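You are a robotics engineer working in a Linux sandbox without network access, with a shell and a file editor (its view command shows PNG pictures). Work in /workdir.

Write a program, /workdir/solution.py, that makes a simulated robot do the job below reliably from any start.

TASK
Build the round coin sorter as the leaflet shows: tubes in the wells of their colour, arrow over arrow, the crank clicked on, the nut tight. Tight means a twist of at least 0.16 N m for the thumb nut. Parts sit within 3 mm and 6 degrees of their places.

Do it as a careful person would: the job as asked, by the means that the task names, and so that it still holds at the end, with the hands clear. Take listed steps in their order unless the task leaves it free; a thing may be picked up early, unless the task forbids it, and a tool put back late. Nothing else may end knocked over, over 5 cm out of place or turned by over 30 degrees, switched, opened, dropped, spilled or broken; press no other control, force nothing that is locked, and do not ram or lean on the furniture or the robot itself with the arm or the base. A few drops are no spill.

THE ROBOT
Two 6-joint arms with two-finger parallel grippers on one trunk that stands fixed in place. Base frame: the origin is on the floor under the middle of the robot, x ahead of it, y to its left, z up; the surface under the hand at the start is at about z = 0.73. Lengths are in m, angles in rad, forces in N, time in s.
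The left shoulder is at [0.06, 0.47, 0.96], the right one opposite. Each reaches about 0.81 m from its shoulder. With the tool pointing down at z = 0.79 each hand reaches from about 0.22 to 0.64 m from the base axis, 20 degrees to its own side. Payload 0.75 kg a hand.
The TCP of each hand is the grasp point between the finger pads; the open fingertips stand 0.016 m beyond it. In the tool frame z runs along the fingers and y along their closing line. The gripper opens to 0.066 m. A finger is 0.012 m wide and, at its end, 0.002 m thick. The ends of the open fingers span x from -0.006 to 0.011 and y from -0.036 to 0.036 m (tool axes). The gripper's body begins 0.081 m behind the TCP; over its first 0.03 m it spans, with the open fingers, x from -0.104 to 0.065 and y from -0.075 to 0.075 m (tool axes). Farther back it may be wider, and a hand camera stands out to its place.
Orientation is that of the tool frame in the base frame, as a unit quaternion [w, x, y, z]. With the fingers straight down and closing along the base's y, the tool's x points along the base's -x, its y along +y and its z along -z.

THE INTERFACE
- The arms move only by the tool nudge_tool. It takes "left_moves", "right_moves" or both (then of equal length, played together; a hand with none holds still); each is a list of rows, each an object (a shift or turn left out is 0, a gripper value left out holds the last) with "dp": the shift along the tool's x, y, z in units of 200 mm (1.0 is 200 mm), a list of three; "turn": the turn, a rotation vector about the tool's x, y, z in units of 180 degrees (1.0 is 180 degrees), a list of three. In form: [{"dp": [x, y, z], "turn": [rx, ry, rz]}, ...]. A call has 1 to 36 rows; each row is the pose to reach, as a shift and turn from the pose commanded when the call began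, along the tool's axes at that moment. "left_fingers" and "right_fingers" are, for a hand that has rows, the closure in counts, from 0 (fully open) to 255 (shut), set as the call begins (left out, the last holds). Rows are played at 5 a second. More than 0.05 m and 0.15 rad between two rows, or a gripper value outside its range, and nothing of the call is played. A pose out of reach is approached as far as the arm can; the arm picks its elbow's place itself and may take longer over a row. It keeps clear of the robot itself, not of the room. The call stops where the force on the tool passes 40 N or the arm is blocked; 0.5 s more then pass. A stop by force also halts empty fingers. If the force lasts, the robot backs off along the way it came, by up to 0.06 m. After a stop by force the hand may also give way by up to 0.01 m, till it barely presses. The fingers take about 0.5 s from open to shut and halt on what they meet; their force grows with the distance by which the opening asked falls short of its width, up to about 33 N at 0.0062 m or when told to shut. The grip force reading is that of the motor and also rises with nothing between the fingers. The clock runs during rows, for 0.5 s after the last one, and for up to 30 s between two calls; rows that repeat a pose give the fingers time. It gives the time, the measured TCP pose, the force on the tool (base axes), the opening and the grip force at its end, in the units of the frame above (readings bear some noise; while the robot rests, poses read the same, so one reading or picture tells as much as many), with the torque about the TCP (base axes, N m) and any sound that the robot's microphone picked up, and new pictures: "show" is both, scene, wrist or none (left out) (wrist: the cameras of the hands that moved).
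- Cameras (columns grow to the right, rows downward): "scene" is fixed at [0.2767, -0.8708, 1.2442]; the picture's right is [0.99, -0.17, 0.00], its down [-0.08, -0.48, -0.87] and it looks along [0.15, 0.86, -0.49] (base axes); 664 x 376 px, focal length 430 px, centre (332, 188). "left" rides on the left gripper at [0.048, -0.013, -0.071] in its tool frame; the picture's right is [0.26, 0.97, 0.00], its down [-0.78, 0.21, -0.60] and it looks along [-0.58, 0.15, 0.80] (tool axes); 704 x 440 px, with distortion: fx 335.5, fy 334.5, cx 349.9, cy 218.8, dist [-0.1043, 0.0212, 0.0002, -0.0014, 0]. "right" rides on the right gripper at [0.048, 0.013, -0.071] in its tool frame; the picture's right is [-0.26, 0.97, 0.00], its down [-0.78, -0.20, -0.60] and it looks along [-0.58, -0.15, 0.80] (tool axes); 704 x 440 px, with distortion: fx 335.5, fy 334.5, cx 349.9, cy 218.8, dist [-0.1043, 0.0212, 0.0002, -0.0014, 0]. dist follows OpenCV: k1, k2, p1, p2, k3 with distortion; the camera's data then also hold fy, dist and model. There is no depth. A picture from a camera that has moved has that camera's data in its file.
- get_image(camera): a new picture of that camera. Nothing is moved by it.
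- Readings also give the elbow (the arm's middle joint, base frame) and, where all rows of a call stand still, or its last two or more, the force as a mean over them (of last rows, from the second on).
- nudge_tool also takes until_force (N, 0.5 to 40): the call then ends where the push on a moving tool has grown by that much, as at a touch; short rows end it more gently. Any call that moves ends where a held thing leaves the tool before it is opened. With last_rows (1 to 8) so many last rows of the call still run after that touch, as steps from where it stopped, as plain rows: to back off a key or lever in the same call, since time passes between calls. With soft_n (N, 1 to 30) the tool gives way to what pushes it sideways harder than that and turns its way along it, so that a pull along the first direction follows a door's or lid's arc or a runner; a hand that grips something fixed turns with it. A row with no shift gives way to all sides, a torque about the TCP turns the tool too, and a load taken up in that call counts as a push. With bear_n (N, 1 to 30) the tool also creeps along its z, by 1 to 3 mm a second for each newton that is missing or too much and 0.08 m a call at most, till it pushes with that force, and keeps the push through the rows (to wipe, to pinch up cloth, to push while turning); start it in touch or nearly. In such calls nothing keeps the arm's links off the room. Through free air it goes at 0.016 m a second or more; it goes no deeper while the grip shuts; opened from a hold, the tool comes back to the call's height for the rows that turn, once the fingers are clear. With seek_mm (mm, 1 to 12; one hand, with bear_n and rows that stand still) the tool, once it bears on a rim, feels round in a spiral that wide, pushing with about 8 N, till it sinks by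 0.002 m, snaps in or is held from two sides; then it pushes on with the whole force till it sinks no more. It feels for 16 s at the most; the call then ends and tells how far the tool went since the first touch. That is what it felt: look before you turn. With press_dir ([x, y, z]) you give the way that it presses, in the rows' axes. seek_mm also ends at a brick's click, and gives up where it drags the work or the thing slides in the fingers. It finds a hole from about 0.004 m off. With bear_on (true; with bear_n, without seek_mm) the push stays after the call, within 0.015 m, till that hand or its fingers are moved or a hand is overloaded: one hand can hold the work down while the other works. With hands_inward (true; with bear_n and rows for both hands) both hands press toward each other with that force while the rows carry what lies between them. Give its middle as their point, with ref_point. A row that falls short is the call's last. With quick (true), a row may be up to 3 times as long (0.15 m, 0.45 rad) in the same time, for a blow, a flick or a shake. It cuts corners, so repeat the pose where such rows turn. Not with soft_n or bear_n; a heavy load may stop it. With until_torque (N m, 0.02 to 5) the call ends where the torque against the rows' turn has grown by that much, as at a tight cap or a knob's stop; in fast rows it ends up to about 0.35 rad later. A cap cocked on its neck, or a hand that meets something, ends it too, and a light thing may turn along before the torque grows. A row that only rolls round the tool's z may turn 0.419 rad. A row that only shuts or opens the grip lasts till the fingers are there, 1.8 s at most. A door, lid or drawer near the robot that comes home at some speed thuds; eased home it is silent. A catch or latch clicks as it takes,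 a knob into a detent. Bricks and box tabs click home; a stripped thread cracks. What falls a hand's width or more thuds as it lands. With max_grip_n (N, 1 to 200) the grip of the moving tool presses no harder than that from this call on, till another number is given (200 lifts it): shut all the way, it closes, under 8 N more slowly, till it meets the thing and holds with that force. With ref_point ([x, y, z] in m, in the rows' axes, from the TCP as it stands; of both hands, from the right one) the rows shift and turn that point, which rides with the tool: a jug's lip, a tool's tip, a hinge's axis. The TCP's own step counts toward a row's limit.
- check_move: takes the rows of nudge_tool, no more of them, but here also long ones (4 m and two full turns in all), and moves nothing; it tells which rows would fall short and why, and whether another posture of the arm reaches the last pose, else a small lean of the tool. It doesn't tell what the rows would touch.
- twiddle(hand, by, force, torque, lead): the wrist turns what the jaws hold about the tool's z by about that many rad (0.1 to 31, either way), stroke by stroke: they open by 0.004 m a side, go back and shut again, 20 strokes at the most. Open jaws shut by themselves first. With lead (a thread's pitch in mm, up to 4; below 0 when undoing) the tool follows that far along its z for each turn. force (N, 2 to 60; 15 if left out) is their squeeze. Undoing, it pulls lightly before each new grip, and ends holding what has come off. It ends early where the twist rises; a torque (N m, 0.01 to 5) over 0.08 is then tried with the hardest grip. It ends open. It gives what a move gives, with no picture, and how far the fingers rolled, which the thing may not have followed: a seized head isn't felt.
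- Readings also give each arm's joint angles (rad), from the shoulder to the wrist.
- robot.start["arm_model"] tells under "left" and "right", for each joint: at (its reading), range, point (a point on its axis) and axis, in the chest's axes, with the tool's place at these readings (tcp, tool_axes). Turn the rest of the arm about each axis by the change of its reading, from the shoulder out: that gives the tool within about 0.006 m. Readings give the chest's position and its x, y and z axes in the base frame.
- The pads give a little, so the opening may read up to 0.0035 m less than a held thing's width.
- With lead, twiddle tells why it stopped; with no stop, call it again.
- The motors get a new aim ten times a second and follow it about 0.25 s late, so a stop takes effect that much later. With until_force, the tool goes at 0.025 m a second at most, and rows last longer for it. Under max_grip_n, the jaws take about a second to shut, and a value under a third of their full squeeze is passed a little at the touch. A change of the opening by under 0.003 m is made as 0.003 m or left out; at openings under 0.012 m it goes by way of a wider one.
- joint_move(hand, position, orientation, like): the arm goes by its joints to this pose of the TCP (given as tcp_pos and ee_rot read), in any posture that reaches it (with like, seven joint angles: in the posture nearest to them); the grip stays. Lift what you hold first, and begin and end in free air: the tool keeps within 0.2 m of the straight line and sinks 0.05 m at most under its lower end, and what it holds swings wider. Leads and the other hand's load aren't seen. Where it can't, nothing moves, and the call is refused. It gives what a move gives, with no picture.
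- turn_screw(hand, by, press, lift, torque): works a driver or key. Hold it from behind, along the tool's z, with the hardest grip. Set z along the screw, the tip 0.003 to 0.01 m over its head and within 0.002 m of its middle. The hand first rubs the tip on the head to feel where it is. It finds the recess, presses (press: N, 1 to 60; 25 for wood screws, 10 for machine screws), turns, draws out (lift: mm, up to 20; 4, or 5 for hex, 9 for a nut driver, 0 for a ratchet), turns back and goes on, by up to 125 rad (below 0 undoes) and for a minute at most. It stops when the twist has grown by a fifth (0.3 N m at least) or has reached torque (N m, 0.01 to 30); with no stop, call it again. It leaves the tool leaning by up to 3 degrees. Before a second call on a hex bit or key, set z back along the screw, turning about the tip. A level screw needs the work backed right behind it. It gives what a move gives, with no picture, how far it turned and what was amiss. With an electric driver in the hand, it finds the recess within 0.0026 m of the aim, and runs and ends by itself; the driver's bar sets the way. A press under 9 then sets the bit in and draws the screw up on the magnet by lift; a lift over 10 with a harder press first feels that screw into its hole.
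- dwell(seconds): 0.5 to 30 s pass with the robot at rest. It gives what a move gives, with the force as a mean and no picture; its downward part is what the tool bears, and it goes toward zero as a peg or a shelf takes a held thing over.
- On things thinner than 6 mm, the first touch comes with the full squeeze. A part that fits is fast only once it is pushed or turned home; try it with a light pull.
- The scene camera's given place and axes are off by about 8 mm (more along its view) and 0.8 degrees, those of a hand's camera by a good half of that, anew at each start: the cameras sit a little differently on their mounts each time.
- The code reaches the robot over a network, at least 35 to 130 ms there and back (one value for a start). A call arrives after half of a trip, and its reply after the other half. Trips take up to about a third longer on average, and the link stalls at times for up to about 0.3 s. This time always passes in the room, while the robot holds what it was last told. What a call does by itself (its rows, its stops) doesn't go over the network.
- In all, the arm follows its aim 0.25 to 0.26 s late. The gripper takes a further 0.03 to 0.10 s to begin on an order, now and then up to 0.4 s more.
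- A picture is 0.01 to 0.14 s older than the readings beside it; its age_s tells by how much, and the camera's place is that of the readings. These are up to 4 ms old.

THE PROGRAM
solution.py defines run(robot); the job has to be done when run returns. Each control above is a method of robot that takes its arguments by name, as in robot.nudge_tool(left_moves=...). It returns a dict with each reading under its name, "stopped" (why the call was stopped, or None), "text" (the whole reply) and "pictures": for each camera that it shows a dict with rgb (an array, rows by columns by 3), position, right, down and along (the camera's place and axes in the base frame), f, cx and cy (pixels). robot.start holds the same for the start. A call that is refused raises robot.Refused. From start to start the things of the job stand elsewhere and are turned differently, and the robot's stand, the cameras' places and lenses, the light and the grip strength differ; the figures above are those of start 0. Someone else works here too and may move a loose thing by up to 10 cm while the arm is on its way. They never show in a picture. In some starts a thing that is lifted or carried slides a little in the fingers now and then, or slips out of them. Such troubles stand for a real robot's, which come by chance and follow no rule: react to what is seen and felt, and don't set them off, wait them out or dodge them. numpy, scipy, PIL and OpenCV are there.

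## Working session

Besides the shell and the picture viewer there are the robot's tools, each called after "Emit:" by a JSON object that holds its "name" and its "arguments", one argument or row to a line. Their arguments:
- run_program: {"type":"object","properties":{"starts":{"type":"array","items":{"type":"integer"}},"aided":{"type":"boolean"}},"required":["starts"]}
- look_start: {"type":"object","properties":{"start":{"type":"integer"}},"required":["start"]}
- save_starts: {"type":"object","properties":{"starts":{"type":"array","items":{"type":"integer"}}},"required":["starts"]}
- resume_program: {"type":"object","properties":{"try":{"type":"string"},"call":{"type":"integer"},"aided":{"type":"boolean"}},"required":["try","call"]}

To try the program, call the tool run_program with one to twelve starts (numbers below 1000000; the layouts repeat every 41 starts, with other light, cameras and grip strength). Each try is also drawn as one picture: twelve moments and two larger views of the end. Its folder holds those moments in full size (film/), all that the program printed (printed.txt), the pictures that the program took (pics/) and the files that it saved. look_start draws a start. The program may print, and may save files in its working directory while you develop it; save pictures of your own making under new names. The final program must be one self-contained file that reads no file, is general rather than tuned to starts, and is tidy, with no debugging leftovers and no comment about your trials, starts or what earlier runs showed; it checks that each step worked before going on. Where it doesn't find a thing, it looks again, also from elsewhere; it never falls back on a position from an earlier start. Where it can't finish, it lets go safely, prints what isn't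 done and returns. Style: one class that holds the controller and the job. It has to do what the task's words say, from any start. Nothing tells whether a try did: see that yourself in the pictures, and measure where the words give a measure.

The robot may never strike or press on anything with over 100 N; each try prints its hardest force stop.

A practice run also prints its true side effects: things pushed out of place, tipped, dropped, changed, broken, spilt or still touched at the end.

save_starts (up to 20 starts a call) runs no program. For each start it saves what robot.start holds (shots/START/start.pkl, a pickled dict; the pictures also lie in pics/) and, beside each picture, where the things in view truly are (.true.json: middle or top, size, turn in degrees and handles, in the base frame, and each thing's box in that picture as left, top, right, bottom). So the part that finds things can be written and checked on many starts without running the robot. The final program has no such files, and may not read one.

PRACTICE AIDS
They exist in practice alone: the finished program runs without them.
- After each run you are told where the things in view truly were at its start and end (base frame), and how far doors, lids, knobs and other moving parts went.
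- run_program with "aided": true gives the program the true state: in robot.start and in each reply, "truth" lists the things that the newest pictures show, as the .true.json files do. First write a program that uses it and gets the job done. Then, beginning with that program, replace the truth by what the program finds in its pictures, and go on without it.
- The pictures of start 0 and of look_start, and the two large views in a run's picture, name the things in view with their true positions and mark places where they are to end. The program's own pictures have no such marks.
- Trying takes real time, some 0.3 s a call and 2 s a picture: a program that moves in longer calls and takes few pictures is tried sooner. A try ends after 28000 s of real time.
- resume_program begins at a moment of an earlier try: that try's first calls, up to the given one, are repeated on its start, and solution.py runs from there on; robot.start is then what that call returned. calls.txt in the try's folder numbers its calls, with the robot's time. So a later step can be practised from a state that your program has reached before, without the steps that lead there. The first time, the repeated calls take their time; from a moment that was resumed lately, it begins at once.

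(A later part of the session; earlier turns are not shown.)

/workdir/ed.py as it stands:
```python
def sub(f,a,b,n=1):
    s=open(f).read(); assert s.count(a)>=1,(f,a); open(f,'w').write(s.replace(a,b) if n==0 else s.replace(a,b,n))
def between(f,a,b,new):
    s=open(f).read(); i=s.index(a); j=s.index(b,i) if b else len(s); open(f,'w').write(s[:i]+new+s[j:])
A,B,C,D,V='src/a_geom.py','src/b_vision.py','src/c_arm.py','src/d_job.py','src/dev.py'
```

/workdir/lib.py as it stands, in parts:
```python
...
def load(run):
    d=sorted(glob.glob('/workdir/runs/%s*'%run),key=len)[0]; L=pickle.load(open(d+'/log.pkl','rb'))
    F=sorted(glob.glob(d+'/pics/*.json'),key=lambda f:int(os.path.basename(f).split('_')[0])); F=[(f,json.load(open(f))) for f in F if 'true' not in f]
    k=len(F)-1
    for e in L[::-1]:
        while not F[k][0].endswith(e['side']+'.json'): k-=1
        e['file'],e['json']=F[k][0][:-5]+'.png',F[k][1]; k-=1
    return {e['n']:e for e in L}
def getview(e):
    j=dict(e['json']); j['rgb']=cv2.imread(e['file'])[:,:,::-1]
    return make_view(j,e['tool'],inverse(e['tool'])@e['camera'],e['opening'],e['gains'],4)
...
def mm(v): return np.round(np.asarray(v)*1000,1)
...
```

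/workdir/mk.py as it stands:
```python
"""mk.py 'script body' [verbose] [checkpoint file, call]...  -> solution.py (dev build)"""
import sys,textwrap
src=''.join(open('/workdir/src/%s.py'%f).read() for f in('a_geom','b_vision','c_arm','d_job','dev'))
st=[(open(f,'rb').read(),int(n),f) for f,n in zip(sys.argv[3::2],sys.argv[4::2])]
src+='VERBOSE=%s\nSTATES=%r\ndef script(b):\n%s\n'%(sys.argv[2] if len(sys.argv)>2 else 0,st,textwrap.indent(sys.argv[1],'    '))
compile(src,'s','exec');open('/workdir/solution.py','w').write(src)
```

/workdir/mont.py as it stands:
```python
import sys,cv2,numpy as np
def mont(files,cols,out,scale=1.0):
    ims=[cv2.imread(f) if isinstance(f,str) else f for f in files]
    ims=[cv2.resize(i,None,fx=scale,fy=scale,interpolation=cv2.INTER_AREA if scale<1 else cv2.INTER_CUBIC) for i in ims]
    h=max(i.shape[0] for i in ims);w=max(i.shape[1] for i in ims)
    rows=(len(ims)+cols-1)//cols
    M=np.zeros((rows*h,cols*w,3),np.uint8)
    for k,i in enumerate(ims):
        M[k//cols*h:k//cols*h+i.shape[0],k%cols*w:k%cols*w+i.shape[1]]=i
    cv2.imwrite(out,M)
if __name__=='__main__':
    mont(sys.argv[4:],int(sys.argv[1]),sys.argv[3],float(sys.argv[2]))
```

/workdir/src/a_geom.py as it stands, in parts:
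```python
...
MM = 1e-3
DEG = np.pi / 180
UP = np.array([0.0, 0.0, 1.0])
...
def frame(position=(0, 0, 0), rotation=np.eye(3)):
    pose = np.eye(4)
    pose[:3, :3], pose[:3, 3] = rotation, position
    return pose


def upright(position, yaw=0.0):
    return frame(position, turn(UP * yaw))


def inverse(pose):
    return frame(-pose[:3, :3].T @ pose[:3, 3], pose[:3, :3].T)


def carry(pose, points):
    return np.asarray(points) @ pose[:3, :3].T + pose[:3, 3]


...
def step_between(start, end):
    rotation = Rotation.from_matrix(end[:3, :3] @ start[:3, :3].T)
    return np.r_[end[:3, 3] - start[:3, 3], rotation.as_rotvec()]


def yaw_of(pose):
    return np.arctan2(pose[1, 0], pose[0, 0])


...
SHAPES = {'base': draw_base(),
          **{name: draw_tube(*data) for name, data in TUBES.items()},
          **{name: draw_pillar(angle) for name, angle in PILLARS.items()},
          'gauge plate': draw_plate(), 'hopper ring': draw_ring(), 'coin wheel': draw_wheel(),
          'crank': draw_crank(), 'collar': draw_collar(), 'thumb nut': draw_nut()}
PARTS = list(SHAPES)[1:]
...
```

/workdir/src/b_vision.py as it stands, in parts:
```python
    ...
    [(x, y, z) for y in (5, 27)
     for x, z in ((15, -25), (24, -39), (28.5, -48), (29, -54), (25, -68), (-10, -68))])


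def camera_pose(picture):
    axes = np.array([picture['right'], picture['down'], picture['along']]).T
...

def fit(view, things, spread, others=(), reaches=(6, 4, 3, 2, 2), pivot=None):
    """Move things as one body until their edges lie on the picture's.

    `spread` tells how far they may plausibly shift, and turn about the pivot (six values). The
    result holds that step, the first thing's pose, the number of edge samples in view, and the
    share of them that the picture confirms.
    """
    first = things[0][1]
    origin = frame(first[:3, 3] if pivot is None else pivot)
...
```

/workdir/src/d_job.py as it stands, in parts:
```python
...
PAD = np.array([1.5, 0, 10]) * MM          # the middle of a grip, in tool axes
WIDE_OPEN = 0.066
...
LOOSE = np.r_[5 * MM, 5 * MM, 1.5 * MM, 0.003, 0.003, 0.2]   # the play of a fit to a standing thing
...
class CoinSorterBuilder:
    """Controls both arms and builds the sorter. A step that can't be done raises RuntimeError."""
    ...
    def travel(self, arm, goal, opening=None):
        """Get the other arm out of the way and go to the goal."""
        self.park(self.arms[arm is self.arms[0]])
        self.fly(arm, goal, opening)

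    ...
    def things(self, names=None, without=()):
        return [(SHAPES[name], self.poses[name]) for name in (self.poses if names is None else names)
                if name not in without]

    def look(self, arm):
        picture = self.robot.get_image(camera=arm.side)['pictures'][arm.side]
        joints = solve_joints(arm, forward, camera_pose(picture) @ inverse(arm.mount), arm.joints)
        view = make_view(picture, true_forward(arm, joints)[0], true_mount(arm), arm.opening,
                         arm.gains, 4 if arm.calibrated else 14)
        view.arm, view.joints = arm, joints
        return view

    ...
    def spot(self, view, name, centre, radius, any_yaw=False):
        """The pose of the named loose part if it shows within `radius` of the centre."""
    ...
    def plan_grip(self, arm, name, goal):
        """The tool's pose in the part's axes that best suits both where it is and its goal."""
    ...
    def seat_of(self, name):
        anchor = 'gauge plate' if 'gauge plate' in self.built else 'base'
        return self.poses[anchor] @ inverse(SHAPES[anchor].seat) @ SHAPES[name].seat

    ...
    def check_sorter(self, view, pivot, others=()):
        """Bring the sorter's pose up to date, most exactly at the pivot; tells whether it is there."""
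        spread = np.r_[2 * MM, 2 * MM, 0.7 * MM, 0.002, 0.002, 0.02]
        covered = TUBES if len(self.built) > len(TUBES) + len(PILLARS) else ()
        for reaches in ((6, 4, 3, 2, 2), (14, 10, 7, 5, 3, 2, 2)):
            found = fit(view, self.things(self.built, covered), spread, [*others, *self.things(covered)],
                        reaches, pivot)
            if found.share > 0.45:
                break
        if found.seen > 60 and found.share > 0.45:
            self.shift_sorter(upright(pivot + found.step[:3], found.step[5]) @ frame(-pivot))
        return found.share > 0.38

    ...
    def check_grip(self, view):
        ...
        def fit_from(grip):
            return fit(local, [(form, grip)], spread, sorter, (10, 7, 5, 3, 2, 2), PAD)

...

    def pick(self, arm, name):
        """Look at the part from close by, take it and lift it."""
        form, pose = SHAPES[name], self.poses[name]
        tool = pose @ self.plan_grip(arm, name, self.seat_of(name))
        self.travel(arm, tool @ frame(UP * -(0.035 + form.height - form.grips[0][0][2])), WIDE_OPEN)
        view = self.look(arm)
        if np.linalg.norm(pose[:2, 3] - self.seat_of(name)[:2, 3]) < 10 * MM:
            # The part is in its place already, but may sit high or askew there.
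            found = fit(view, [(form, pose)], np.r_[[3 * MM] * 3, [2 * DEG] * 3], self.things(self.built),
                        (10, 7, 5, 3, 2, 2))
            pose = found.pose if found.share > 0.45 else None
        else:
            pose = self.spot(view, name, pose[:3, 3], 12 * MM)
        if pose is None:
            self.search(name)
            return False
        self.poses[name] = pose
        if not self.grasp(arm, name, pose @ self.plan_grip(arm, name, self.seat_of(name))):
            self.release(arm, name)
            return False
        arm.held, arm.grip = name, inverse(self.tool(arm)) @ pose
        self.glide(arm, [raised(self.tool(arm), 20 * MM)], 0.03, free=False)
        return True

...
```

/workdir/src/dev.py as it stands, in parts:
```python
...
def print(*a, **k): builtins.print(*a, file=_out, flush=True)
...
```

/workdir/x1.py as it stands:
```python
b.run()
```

View /workdir/v/m.png

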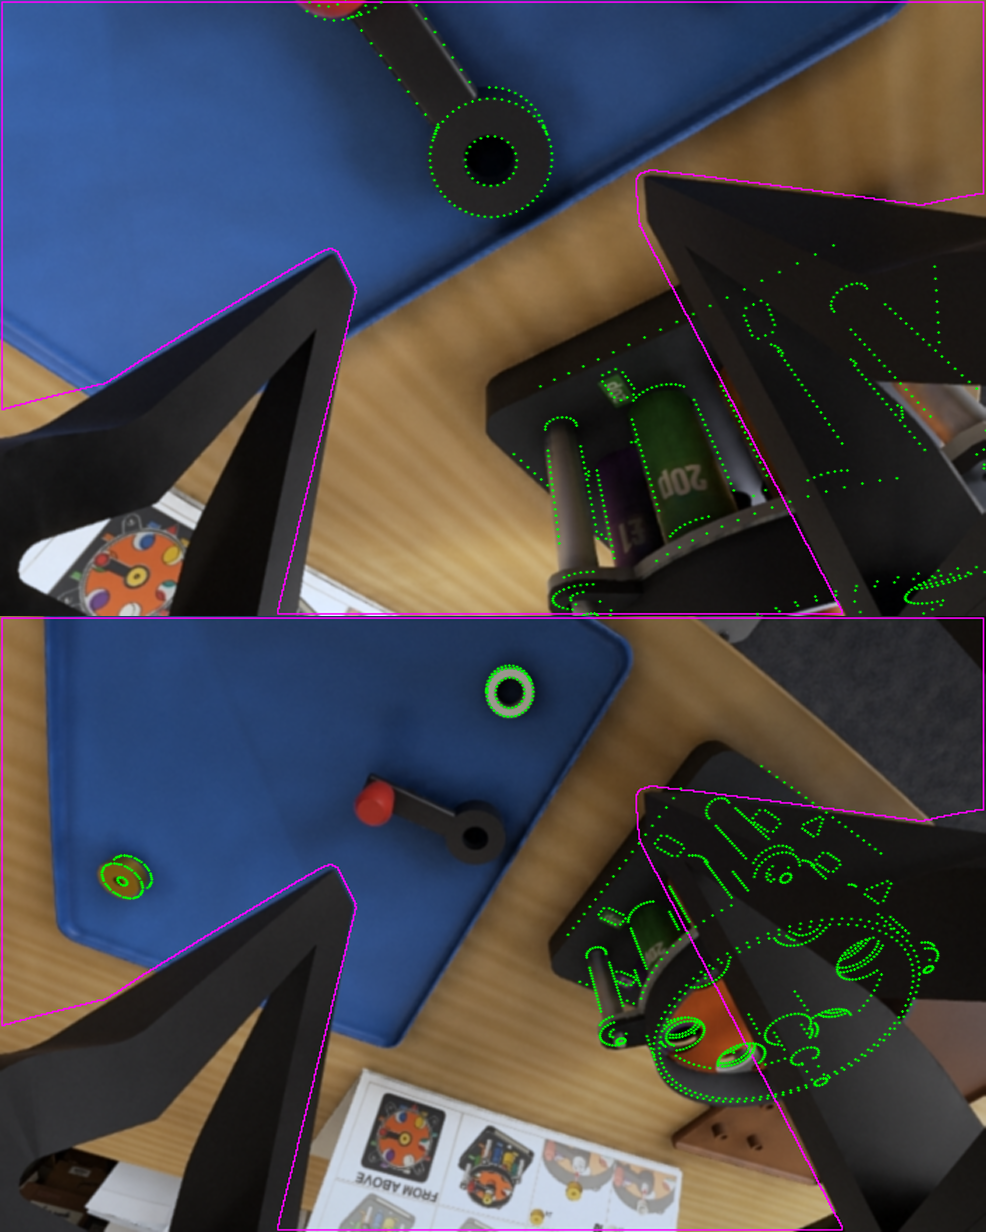

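```bash
cd /workdir && python3 - <<'E'
from ed import *
between(D,"    def pick(self, arm, name):","        if pose is None:\n            self.search",'''    def look_closely(self, arm, name):
        """The part's pose as the hand sees it from just above; None if it is no longer there."""
        form, pose = SHAPES[name], self.poses[name]
        tool = pose @ self.plan_grip(arm, name, self.seat_of(name))
        self.travel(arm, tool @ frame(UP * -(0.035 + form.height - form.grips[0][0][2])), WIDE_OPEN)
        view, sorter = self.look(arm), self.things(self.built)
        if np.linalg.norm(pose[:2, 3] - self.seat_of(name)[:2, 3]) < 10 * MM:
            # The part is in its place already, but may sit high or askew there.
            found = fit(view, [(form, pose)], np.r_[[3 * MM] * 3, [2 * DEG] * 3], sorter, FAR)
            return found.pose if found.share > 0.45 else None
        found = fit(view, [(form, pose)], LOOSE, sorter, FAR)
        if found.share > 0.85 and found.seen > 60:
            return upright(found.pose[:3, 3], yaw_of(found.pose) if form.period else 0)
        return self.spot(view, name, pose[:3, 3], 12 * MM)

    def pick(self, arm, name):
        """Take the part and lift it; tells whether it is held."""
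        pose = self.look_closely(arm, name)
''')
sub(D,"(10, 7, 5, 3, 2, 2), PAD)","FAR, PAD)")
sub(D,"for reaches in ((6, 4, 3, 2, 2), (14, 10, 7, 5, 3, 2, 2)):","for reaches in (NEAR, (14, *FAR)):")
sub(B,"reaches=(6, 4, 3, 2, 2), pivot","reaches=NEAR, pivot")
sub(B,'''(25, -68), (-10, -68))])
''','''(25, -68), (-10, -68))])
# How many pixels away a fit seeks edges, round by round, from a good guess and from a poor one.
NEAR, FAR = (6, 4, 3, 2, 2), (10, 7, 5, 3, 2, 2)
''')
E
cat > t25.py <<'E'
from lib import *
exec(compile(open('/workdir/src/d_job.py').read(),'d','exec'))
import collections
R=collections.defaultdict(list)
for run in sys.argv[1:]:
    L=load(run)
    for n,e in L.items():
        if not e['by'].startswith(('pick','look_closely')): continue
        name=PARTS[len(e['built'])-1]
        b=CoinSorterBuilder.__new__(CoinSorterBuilder); b.poses=e['poses']; b.built=e['built']; v=getview(e)
        pose=e['poses'][name]; f=fit(v,[(SHAPES[name],pose)],LOOSE,b.things(b.built),FAR); p=b.spot(v,name,pose[:3,3],12*MM)
        R[name].append('%.2f/%d/%s'%(f.share,f.seen,'None' if p is None else '%.1f'%(1000*np.linalg.norm(p[:3,3]-f.pose[:3,3]))))
for k,v in R.items(): print('%-14s'%k,*v)
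E
python3 t25.py 031_start41 031_start43 031_start44 031_start45 031_start46 030_start17; sed -n '/checkpoint red/,/checkpoint white/p' runs/031_start43/log.txt | cut -c1-200;  grep -B8 "grasp base False" runs/031_start43/log.txt | cut -c1-200
```

```text
purple tube    0.96/139/0.0 0.89/138/0.0 0.95/139/0.0 0.92/139/0.0 0.96/139/0.0 0.94/138/0.0
green tube     0.95/132/0.0 0.94/132/0.0 0.96/132/0.0 0.95/132/0.1 0.95/132/0.0 0.95/132/0.0
orange tube    0.48/127/4.7 0.98/126/0.0 0.98/127/0.0 0.95/127/0.0 0.96/127/0.0 0.95/126/0.0
blue tube      0.91/119/0.1 0.98/119/0.1 0.96/120/0.0 0.89/120/0.0 0.97/119/0.0 0.95/119/0.0
yellow tube    0.96/155/0.0 0.96/153/0.0 0.98/155/0.0 0.97/155/0.0 0.95/154/0.0 0.96/154/0.0
teal tube      0.99/152/0.0 0.92/152/0.0 0.96/152/0.0 0.98/152/0.0 0.97/152/0.1 0.98/152/0.0
red tube       0.92/148/0.0 0.98/147/0.0 0.97/148/0.0 0.97/148/0.0 0.98/148/0.1 0.92/147/0.0
white tube     0.43/143/5.1 0.96/142/0.0 0.95/143/0.0 0.95/143/0.0 0.94/144/0.0 0.96/142/0.0
first pillar   0.95/81/0.0 0.98/81/0.0 0.90/81/0.2 0.95/82/0.0 0.91/81/0.0 0.84/81/0.1
second pillar  0.97/80/0.0 0.97/80/0.0 0.88/80/0.0 0.93/81/0.0 0.95/81/0.0 0.93/81/0.0
third pillar   0.96/81/0.0 0.95/81/0.0 0.90/80/0.1 0.95/81/0.0 0.91/81/0.0 0.91/81/0.1
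fourth pillar  0.95/81/0.0 0.93/81/0.1 0.90/80/0.1 0.90/81/0.1 0.91/81/0.0 0.86/81/0.2
gauge plate    0.94/725/0.0 0.94/707/0.0 0.90/733/0.0 0.90/755/0.0 0.90/715/0.0 0.93/730/0.0
hopper ring    0.98/154/0.0 0.96/146/0.0 0.98/162/0.0 0.76/156/0.2 0.98/153/0.0 0.97/163/0.0
coin wheel     0.97/250/0.0 0.93/243/0.0 0.89/270/0.0 0.97/282/0.0 0.94/261/0.0 0.97/253/0.0
crank          0.78/159/0.0 0.83/164/0.0 0.86/133/None 0.84/138/None 0.85/141/None 0.85/137/None 0.87/129/None 0.79/147/0.0 0.75/180/0.0 0.79/159/0.0
collar         0.95/84/0.0 0.96/85/0.0 0.95/85/0.1 0.99/85/0.0 0.00/84/None 0.96/84/0.0
thumb nut      0.95/83/0.0 0.96/85/0.0 0.25/85/7.5 0.97/86/0.0 0.94/84/0.1
[230 436] == checkpoint red tube
[230 436]   plan red tube left yaw -30 tilt 0 stretch 0.268 0.514
[232 440]   spot red tube [318.3 431.4 733.1] y0.0 l0.0 [-1.4 -0.5 -0. ]
[232 440]   plan red tube left yaw -30 tilt 0 stretch 0.267 0.514
[234 442]    settle 1 [ 0.1 -0.9 -0.6] [0.5 0.2 0.1]
[236 445]    lower (0.015,) [-0.6  0.5  0.9] [ 0.5  0.4 -0.2] off [ -3.    1.2   4.7  -0.9 -13.3   3.2] [2.5, -1.3, 6.2] 0.0437
[236 445]    settle 0 [-0.6  0.5  0.9] [ 0.5  0.4 -0.2]
[237 446]   grasp red tube True 31.1 32.1
[240 453]   grip n106 s0.97 d[ 0.1 -0.1 -0.1] r[-0.4  0.1  0. ]
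[240 453]   sorter n224 s0.76 d[-0.4  0.1 -0.4] r[-0.1  0.   0.1] 
[240 453]    settle 0 [ 1.7 -0.4  0.4] [ 0.2 -0.3 -0.4]
[243 456]    lower (0.004,) [-1.4  2.  -2.7] [0.7 0.2 0. ] off [ -0.4 -14.7   5.8   5.4 -16.6   1.2] [-7.5, 10.3, 2.8] 0.0304
[244 458]    settle 1 [-0.3  0.1 -3. ] [ 0.3 -0.1  0.1]
[247 467]    lower (0.005,) [ 2.8 -3.3 11.9] [-0.4 -0.4 -0.3] off [  1.5   9.6   9.1   1.8 -21.5  -8.2] [1.9, -2.1, 18.9] 0.0304
[250 471]   grip n105 s0.90 d[ 0.   0.  -0.4] r[-0.7  2.6  0. ]
[250 471]   sorter n228 s0.76 d[ 0.4 -0.   0. ] r[-0.1 -0.  -0. ] 
[251 472]    settle 1 [ 0.   0.6 -0.8] [-0.   0.   0.1]
[253 475]    lower (0.004,) [-1.9  1.9  0.1] [ 0.2  0.2 -0.3] off [ 0.  -8.5 -4.4  2.3 -8.6 -0.4] [-6.2, 6.2, 3.0] 0.0304
[254 476]    settle 1 [-0.8 -0.3  0.2] [-0.3 -0.  -0.1]
[257 486]    lower (0.005,) [ 1.8 -2.2 11.6] [-0.4 -0.2 -0.4] off [  1.2  11.2   4.9   0.2 -20.7  -7.6] [-1.0, 2.7, 17.2] 0.0304
[260 490]   grip n105 s0.99 d[ 0.1 -0.  -0.2] r[-0.3  1.2  0. ]
[260 490]   sorter n248 s0.80 d[-0.3 -0.  -0.2] r[-0.1 -0.  -0. ] 
[260 490]    settle 0 [-1.4 -1.1  1.1] [ 0.9  1.1 -0.1]
[263 493]    lower (0.004,) [-1.   2.1 -1.5] [ 1.1  0.7 -0. ] off [-1.7 -7.8  0.2  0.9 -8.5 -3.3] [-6.7, 6.8, 2.8] 0.0304
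[265 495]    settle 2 [ 0.3  0.1 -2.6] [0.7 0.5 0.1]
[268 505]    lower (0.005,) [ 2.4 -1.8 12.2] [ 0.5  0.4 -0.1] off [  0.6   8.9   9.8   0.6 -29.4  -5.8] [-9.6, 12.4, 17.3] 0.0304
[271 508]   grip n105 s0.95 d[ 0.  -0.  -0.1] r[-0.1  1.3  0. ]
[271 508]   sorter n234 s0.76 d[ 0.1 -0.1  0.1] r[-0.1  0.  -0. ] 
[271 508]    settle 0 [-1.8  1.5  0. ] [ 0.7  0.9 -0. ]
[274 512]    lower (0.004,) [ 0.2 -1.3  0.8] [ 0.1  0.6 -0. ] off [ -0.4  -7.7   2.9  -4.5 -10.8  -2.6] [-1.6, 2.0, 6.8] 0.0304
[275 513]    settle 1 [ 0.7 -0.5  0.1] [ 0.3  0.4 -0.1]
[278 522]    lower (0.005,) [-0.6  0.6  1.2] [0.8 0.8 0.1] off [-2.  -1.1 -3.3 -0.7 -1.1  3.2] [1.0, -3.0, 7.5] 0.0304
[279 522]   grip n87 s0.93 d[ 0.  0. -0.] r[ 0.  -0.4 -0. ]
[279 522]   sorter n148 s0.72 d[ 0.3 -0.1  0.2] r[-0. -0. -0.] 
[283 528]   sorter n734 s0.88 d[-0.1 -0.1  0.1] r[-0.1 -0.  -0.1] 
[283 528] INSPECT red tube True [-0.4  0.4  0.1] [-0.   0.2 -0. ] real 539
[283 528] == checkpoint white tube
[32 66]   spot crank [ 382.3 -117.5  734.6] y1.5 l0.0 
[32 66]   spot collar [ 302.9 -139.7  734.6] y0.0 l0.0 
[32 66]   spot thumb nut [ 524.  -314.   734.4] y-29.6 l0.0 
[32 66] spot for base [362.2  25.8 752. ] y0.0 l0.0
[35 76]   sorter n579 s0.97 d[ 0.1 -0.1 -0. ] r[-0.  0. -0.] 
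[35 76]   plan base left yaw -45 tilt 12 stretch 0.579 0.543
[42 84]    settle 5 [ -0.5   0.7 -11.1] [-0.5  0.3  0.4]
[43 85]    lower (0.015,) [ 1.6 -1.4  7.7] [-1.1 -0.3  0.1] off [  0.7  -0.8 -14.9   1.1   4.1   2.8] [0.0, 0.7, 3.5] 0.0259
[43 85]   grasp base False 25.9 14.0
```

```bash
cd /workdir && sed -i 's/if found.share > 0.85 and found.seen > 60:/if found.share > 0.72 and found.seen > 60:/' src/d_job.py && cat > t26.py <<'E'
from lib import *
for d in sorted(sum((glob.glob('runs/%s*/log.pkl'%a) for a in sys.argv[1:]),[])):
    L=pickle.load(open(d,'rb')); out=[]; done=set()
    for a,b in zip(L,L[1:]):
        if a['held'] and a['held']==b['held'] and a['held'] not in done and 'sorter_is' in a['by']:
            done.add(a['held']); s=step_between(a['grip'],b['grip']); p=carry(b['grip']@inverse(a['grip']),[.0015,0,.01])-[.0015,0,.01]
            if np.abs(p).max()>.0028 or np.abs(s[3:]).max()>3.5*DEG: out.append('%s %s %s'%(a['held'],mm(p),np.round(s[3:]/DEG,1)))
    print(d[5:16],*out,sep=' | ')
E
python3 t26.py 024 025 026 027 030 031; grep -l "lip" runs/*/log.txt
```

```text
024_start12
024_start13
024_start15
024_start17
025_start12
025_start15
025_start17
025_start18
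026_start12
026_start15
026_start17 | green tube [1.1 0.2 4. ] [ 0.4 -0.4 -0.1]
026_start19
027_start14 | hopper ring [ 0.6 -0.1  3.8] [ 0.7 -0.9 -1.6]
027_start17
027_start18
027_start19 | hopper ring [ 0.5 -0.6 -2.1] [ 1.5 -7.6 -2.1]
030_start14 | first pillar [ 2.3 -0.4  5.8] [ 0.  -0.1  0.1]
030_start17
030_start19 | fourth pillar [-0.5 -0.4  7.7] [-0.7  0.3  0.3]
030_start50
031_start41
031_start43 | fourth pillar [ 0.  -0.8  9.5] [-1.3 -0.3  0.1]
031_start44
031_start45 | first pillar [ 1.1 -0.6  3.6] [ 0.1 -0.3  0.1] | third pillar [ 0.1 -0.7  5.2] [-0.1 -0.1  0.1]
031_start46
031_start47 | second pillar [-1.1  0.8  5.9] [0.2 0.2 0.4] | coin wheel [-0.5  1.3  1.1] [-0.1  0.2  4. ]
031_start48
```

```bash
cd /workdir && python3 mk.py "$(cat x1.py)" 1
```

```text
(no output)
```

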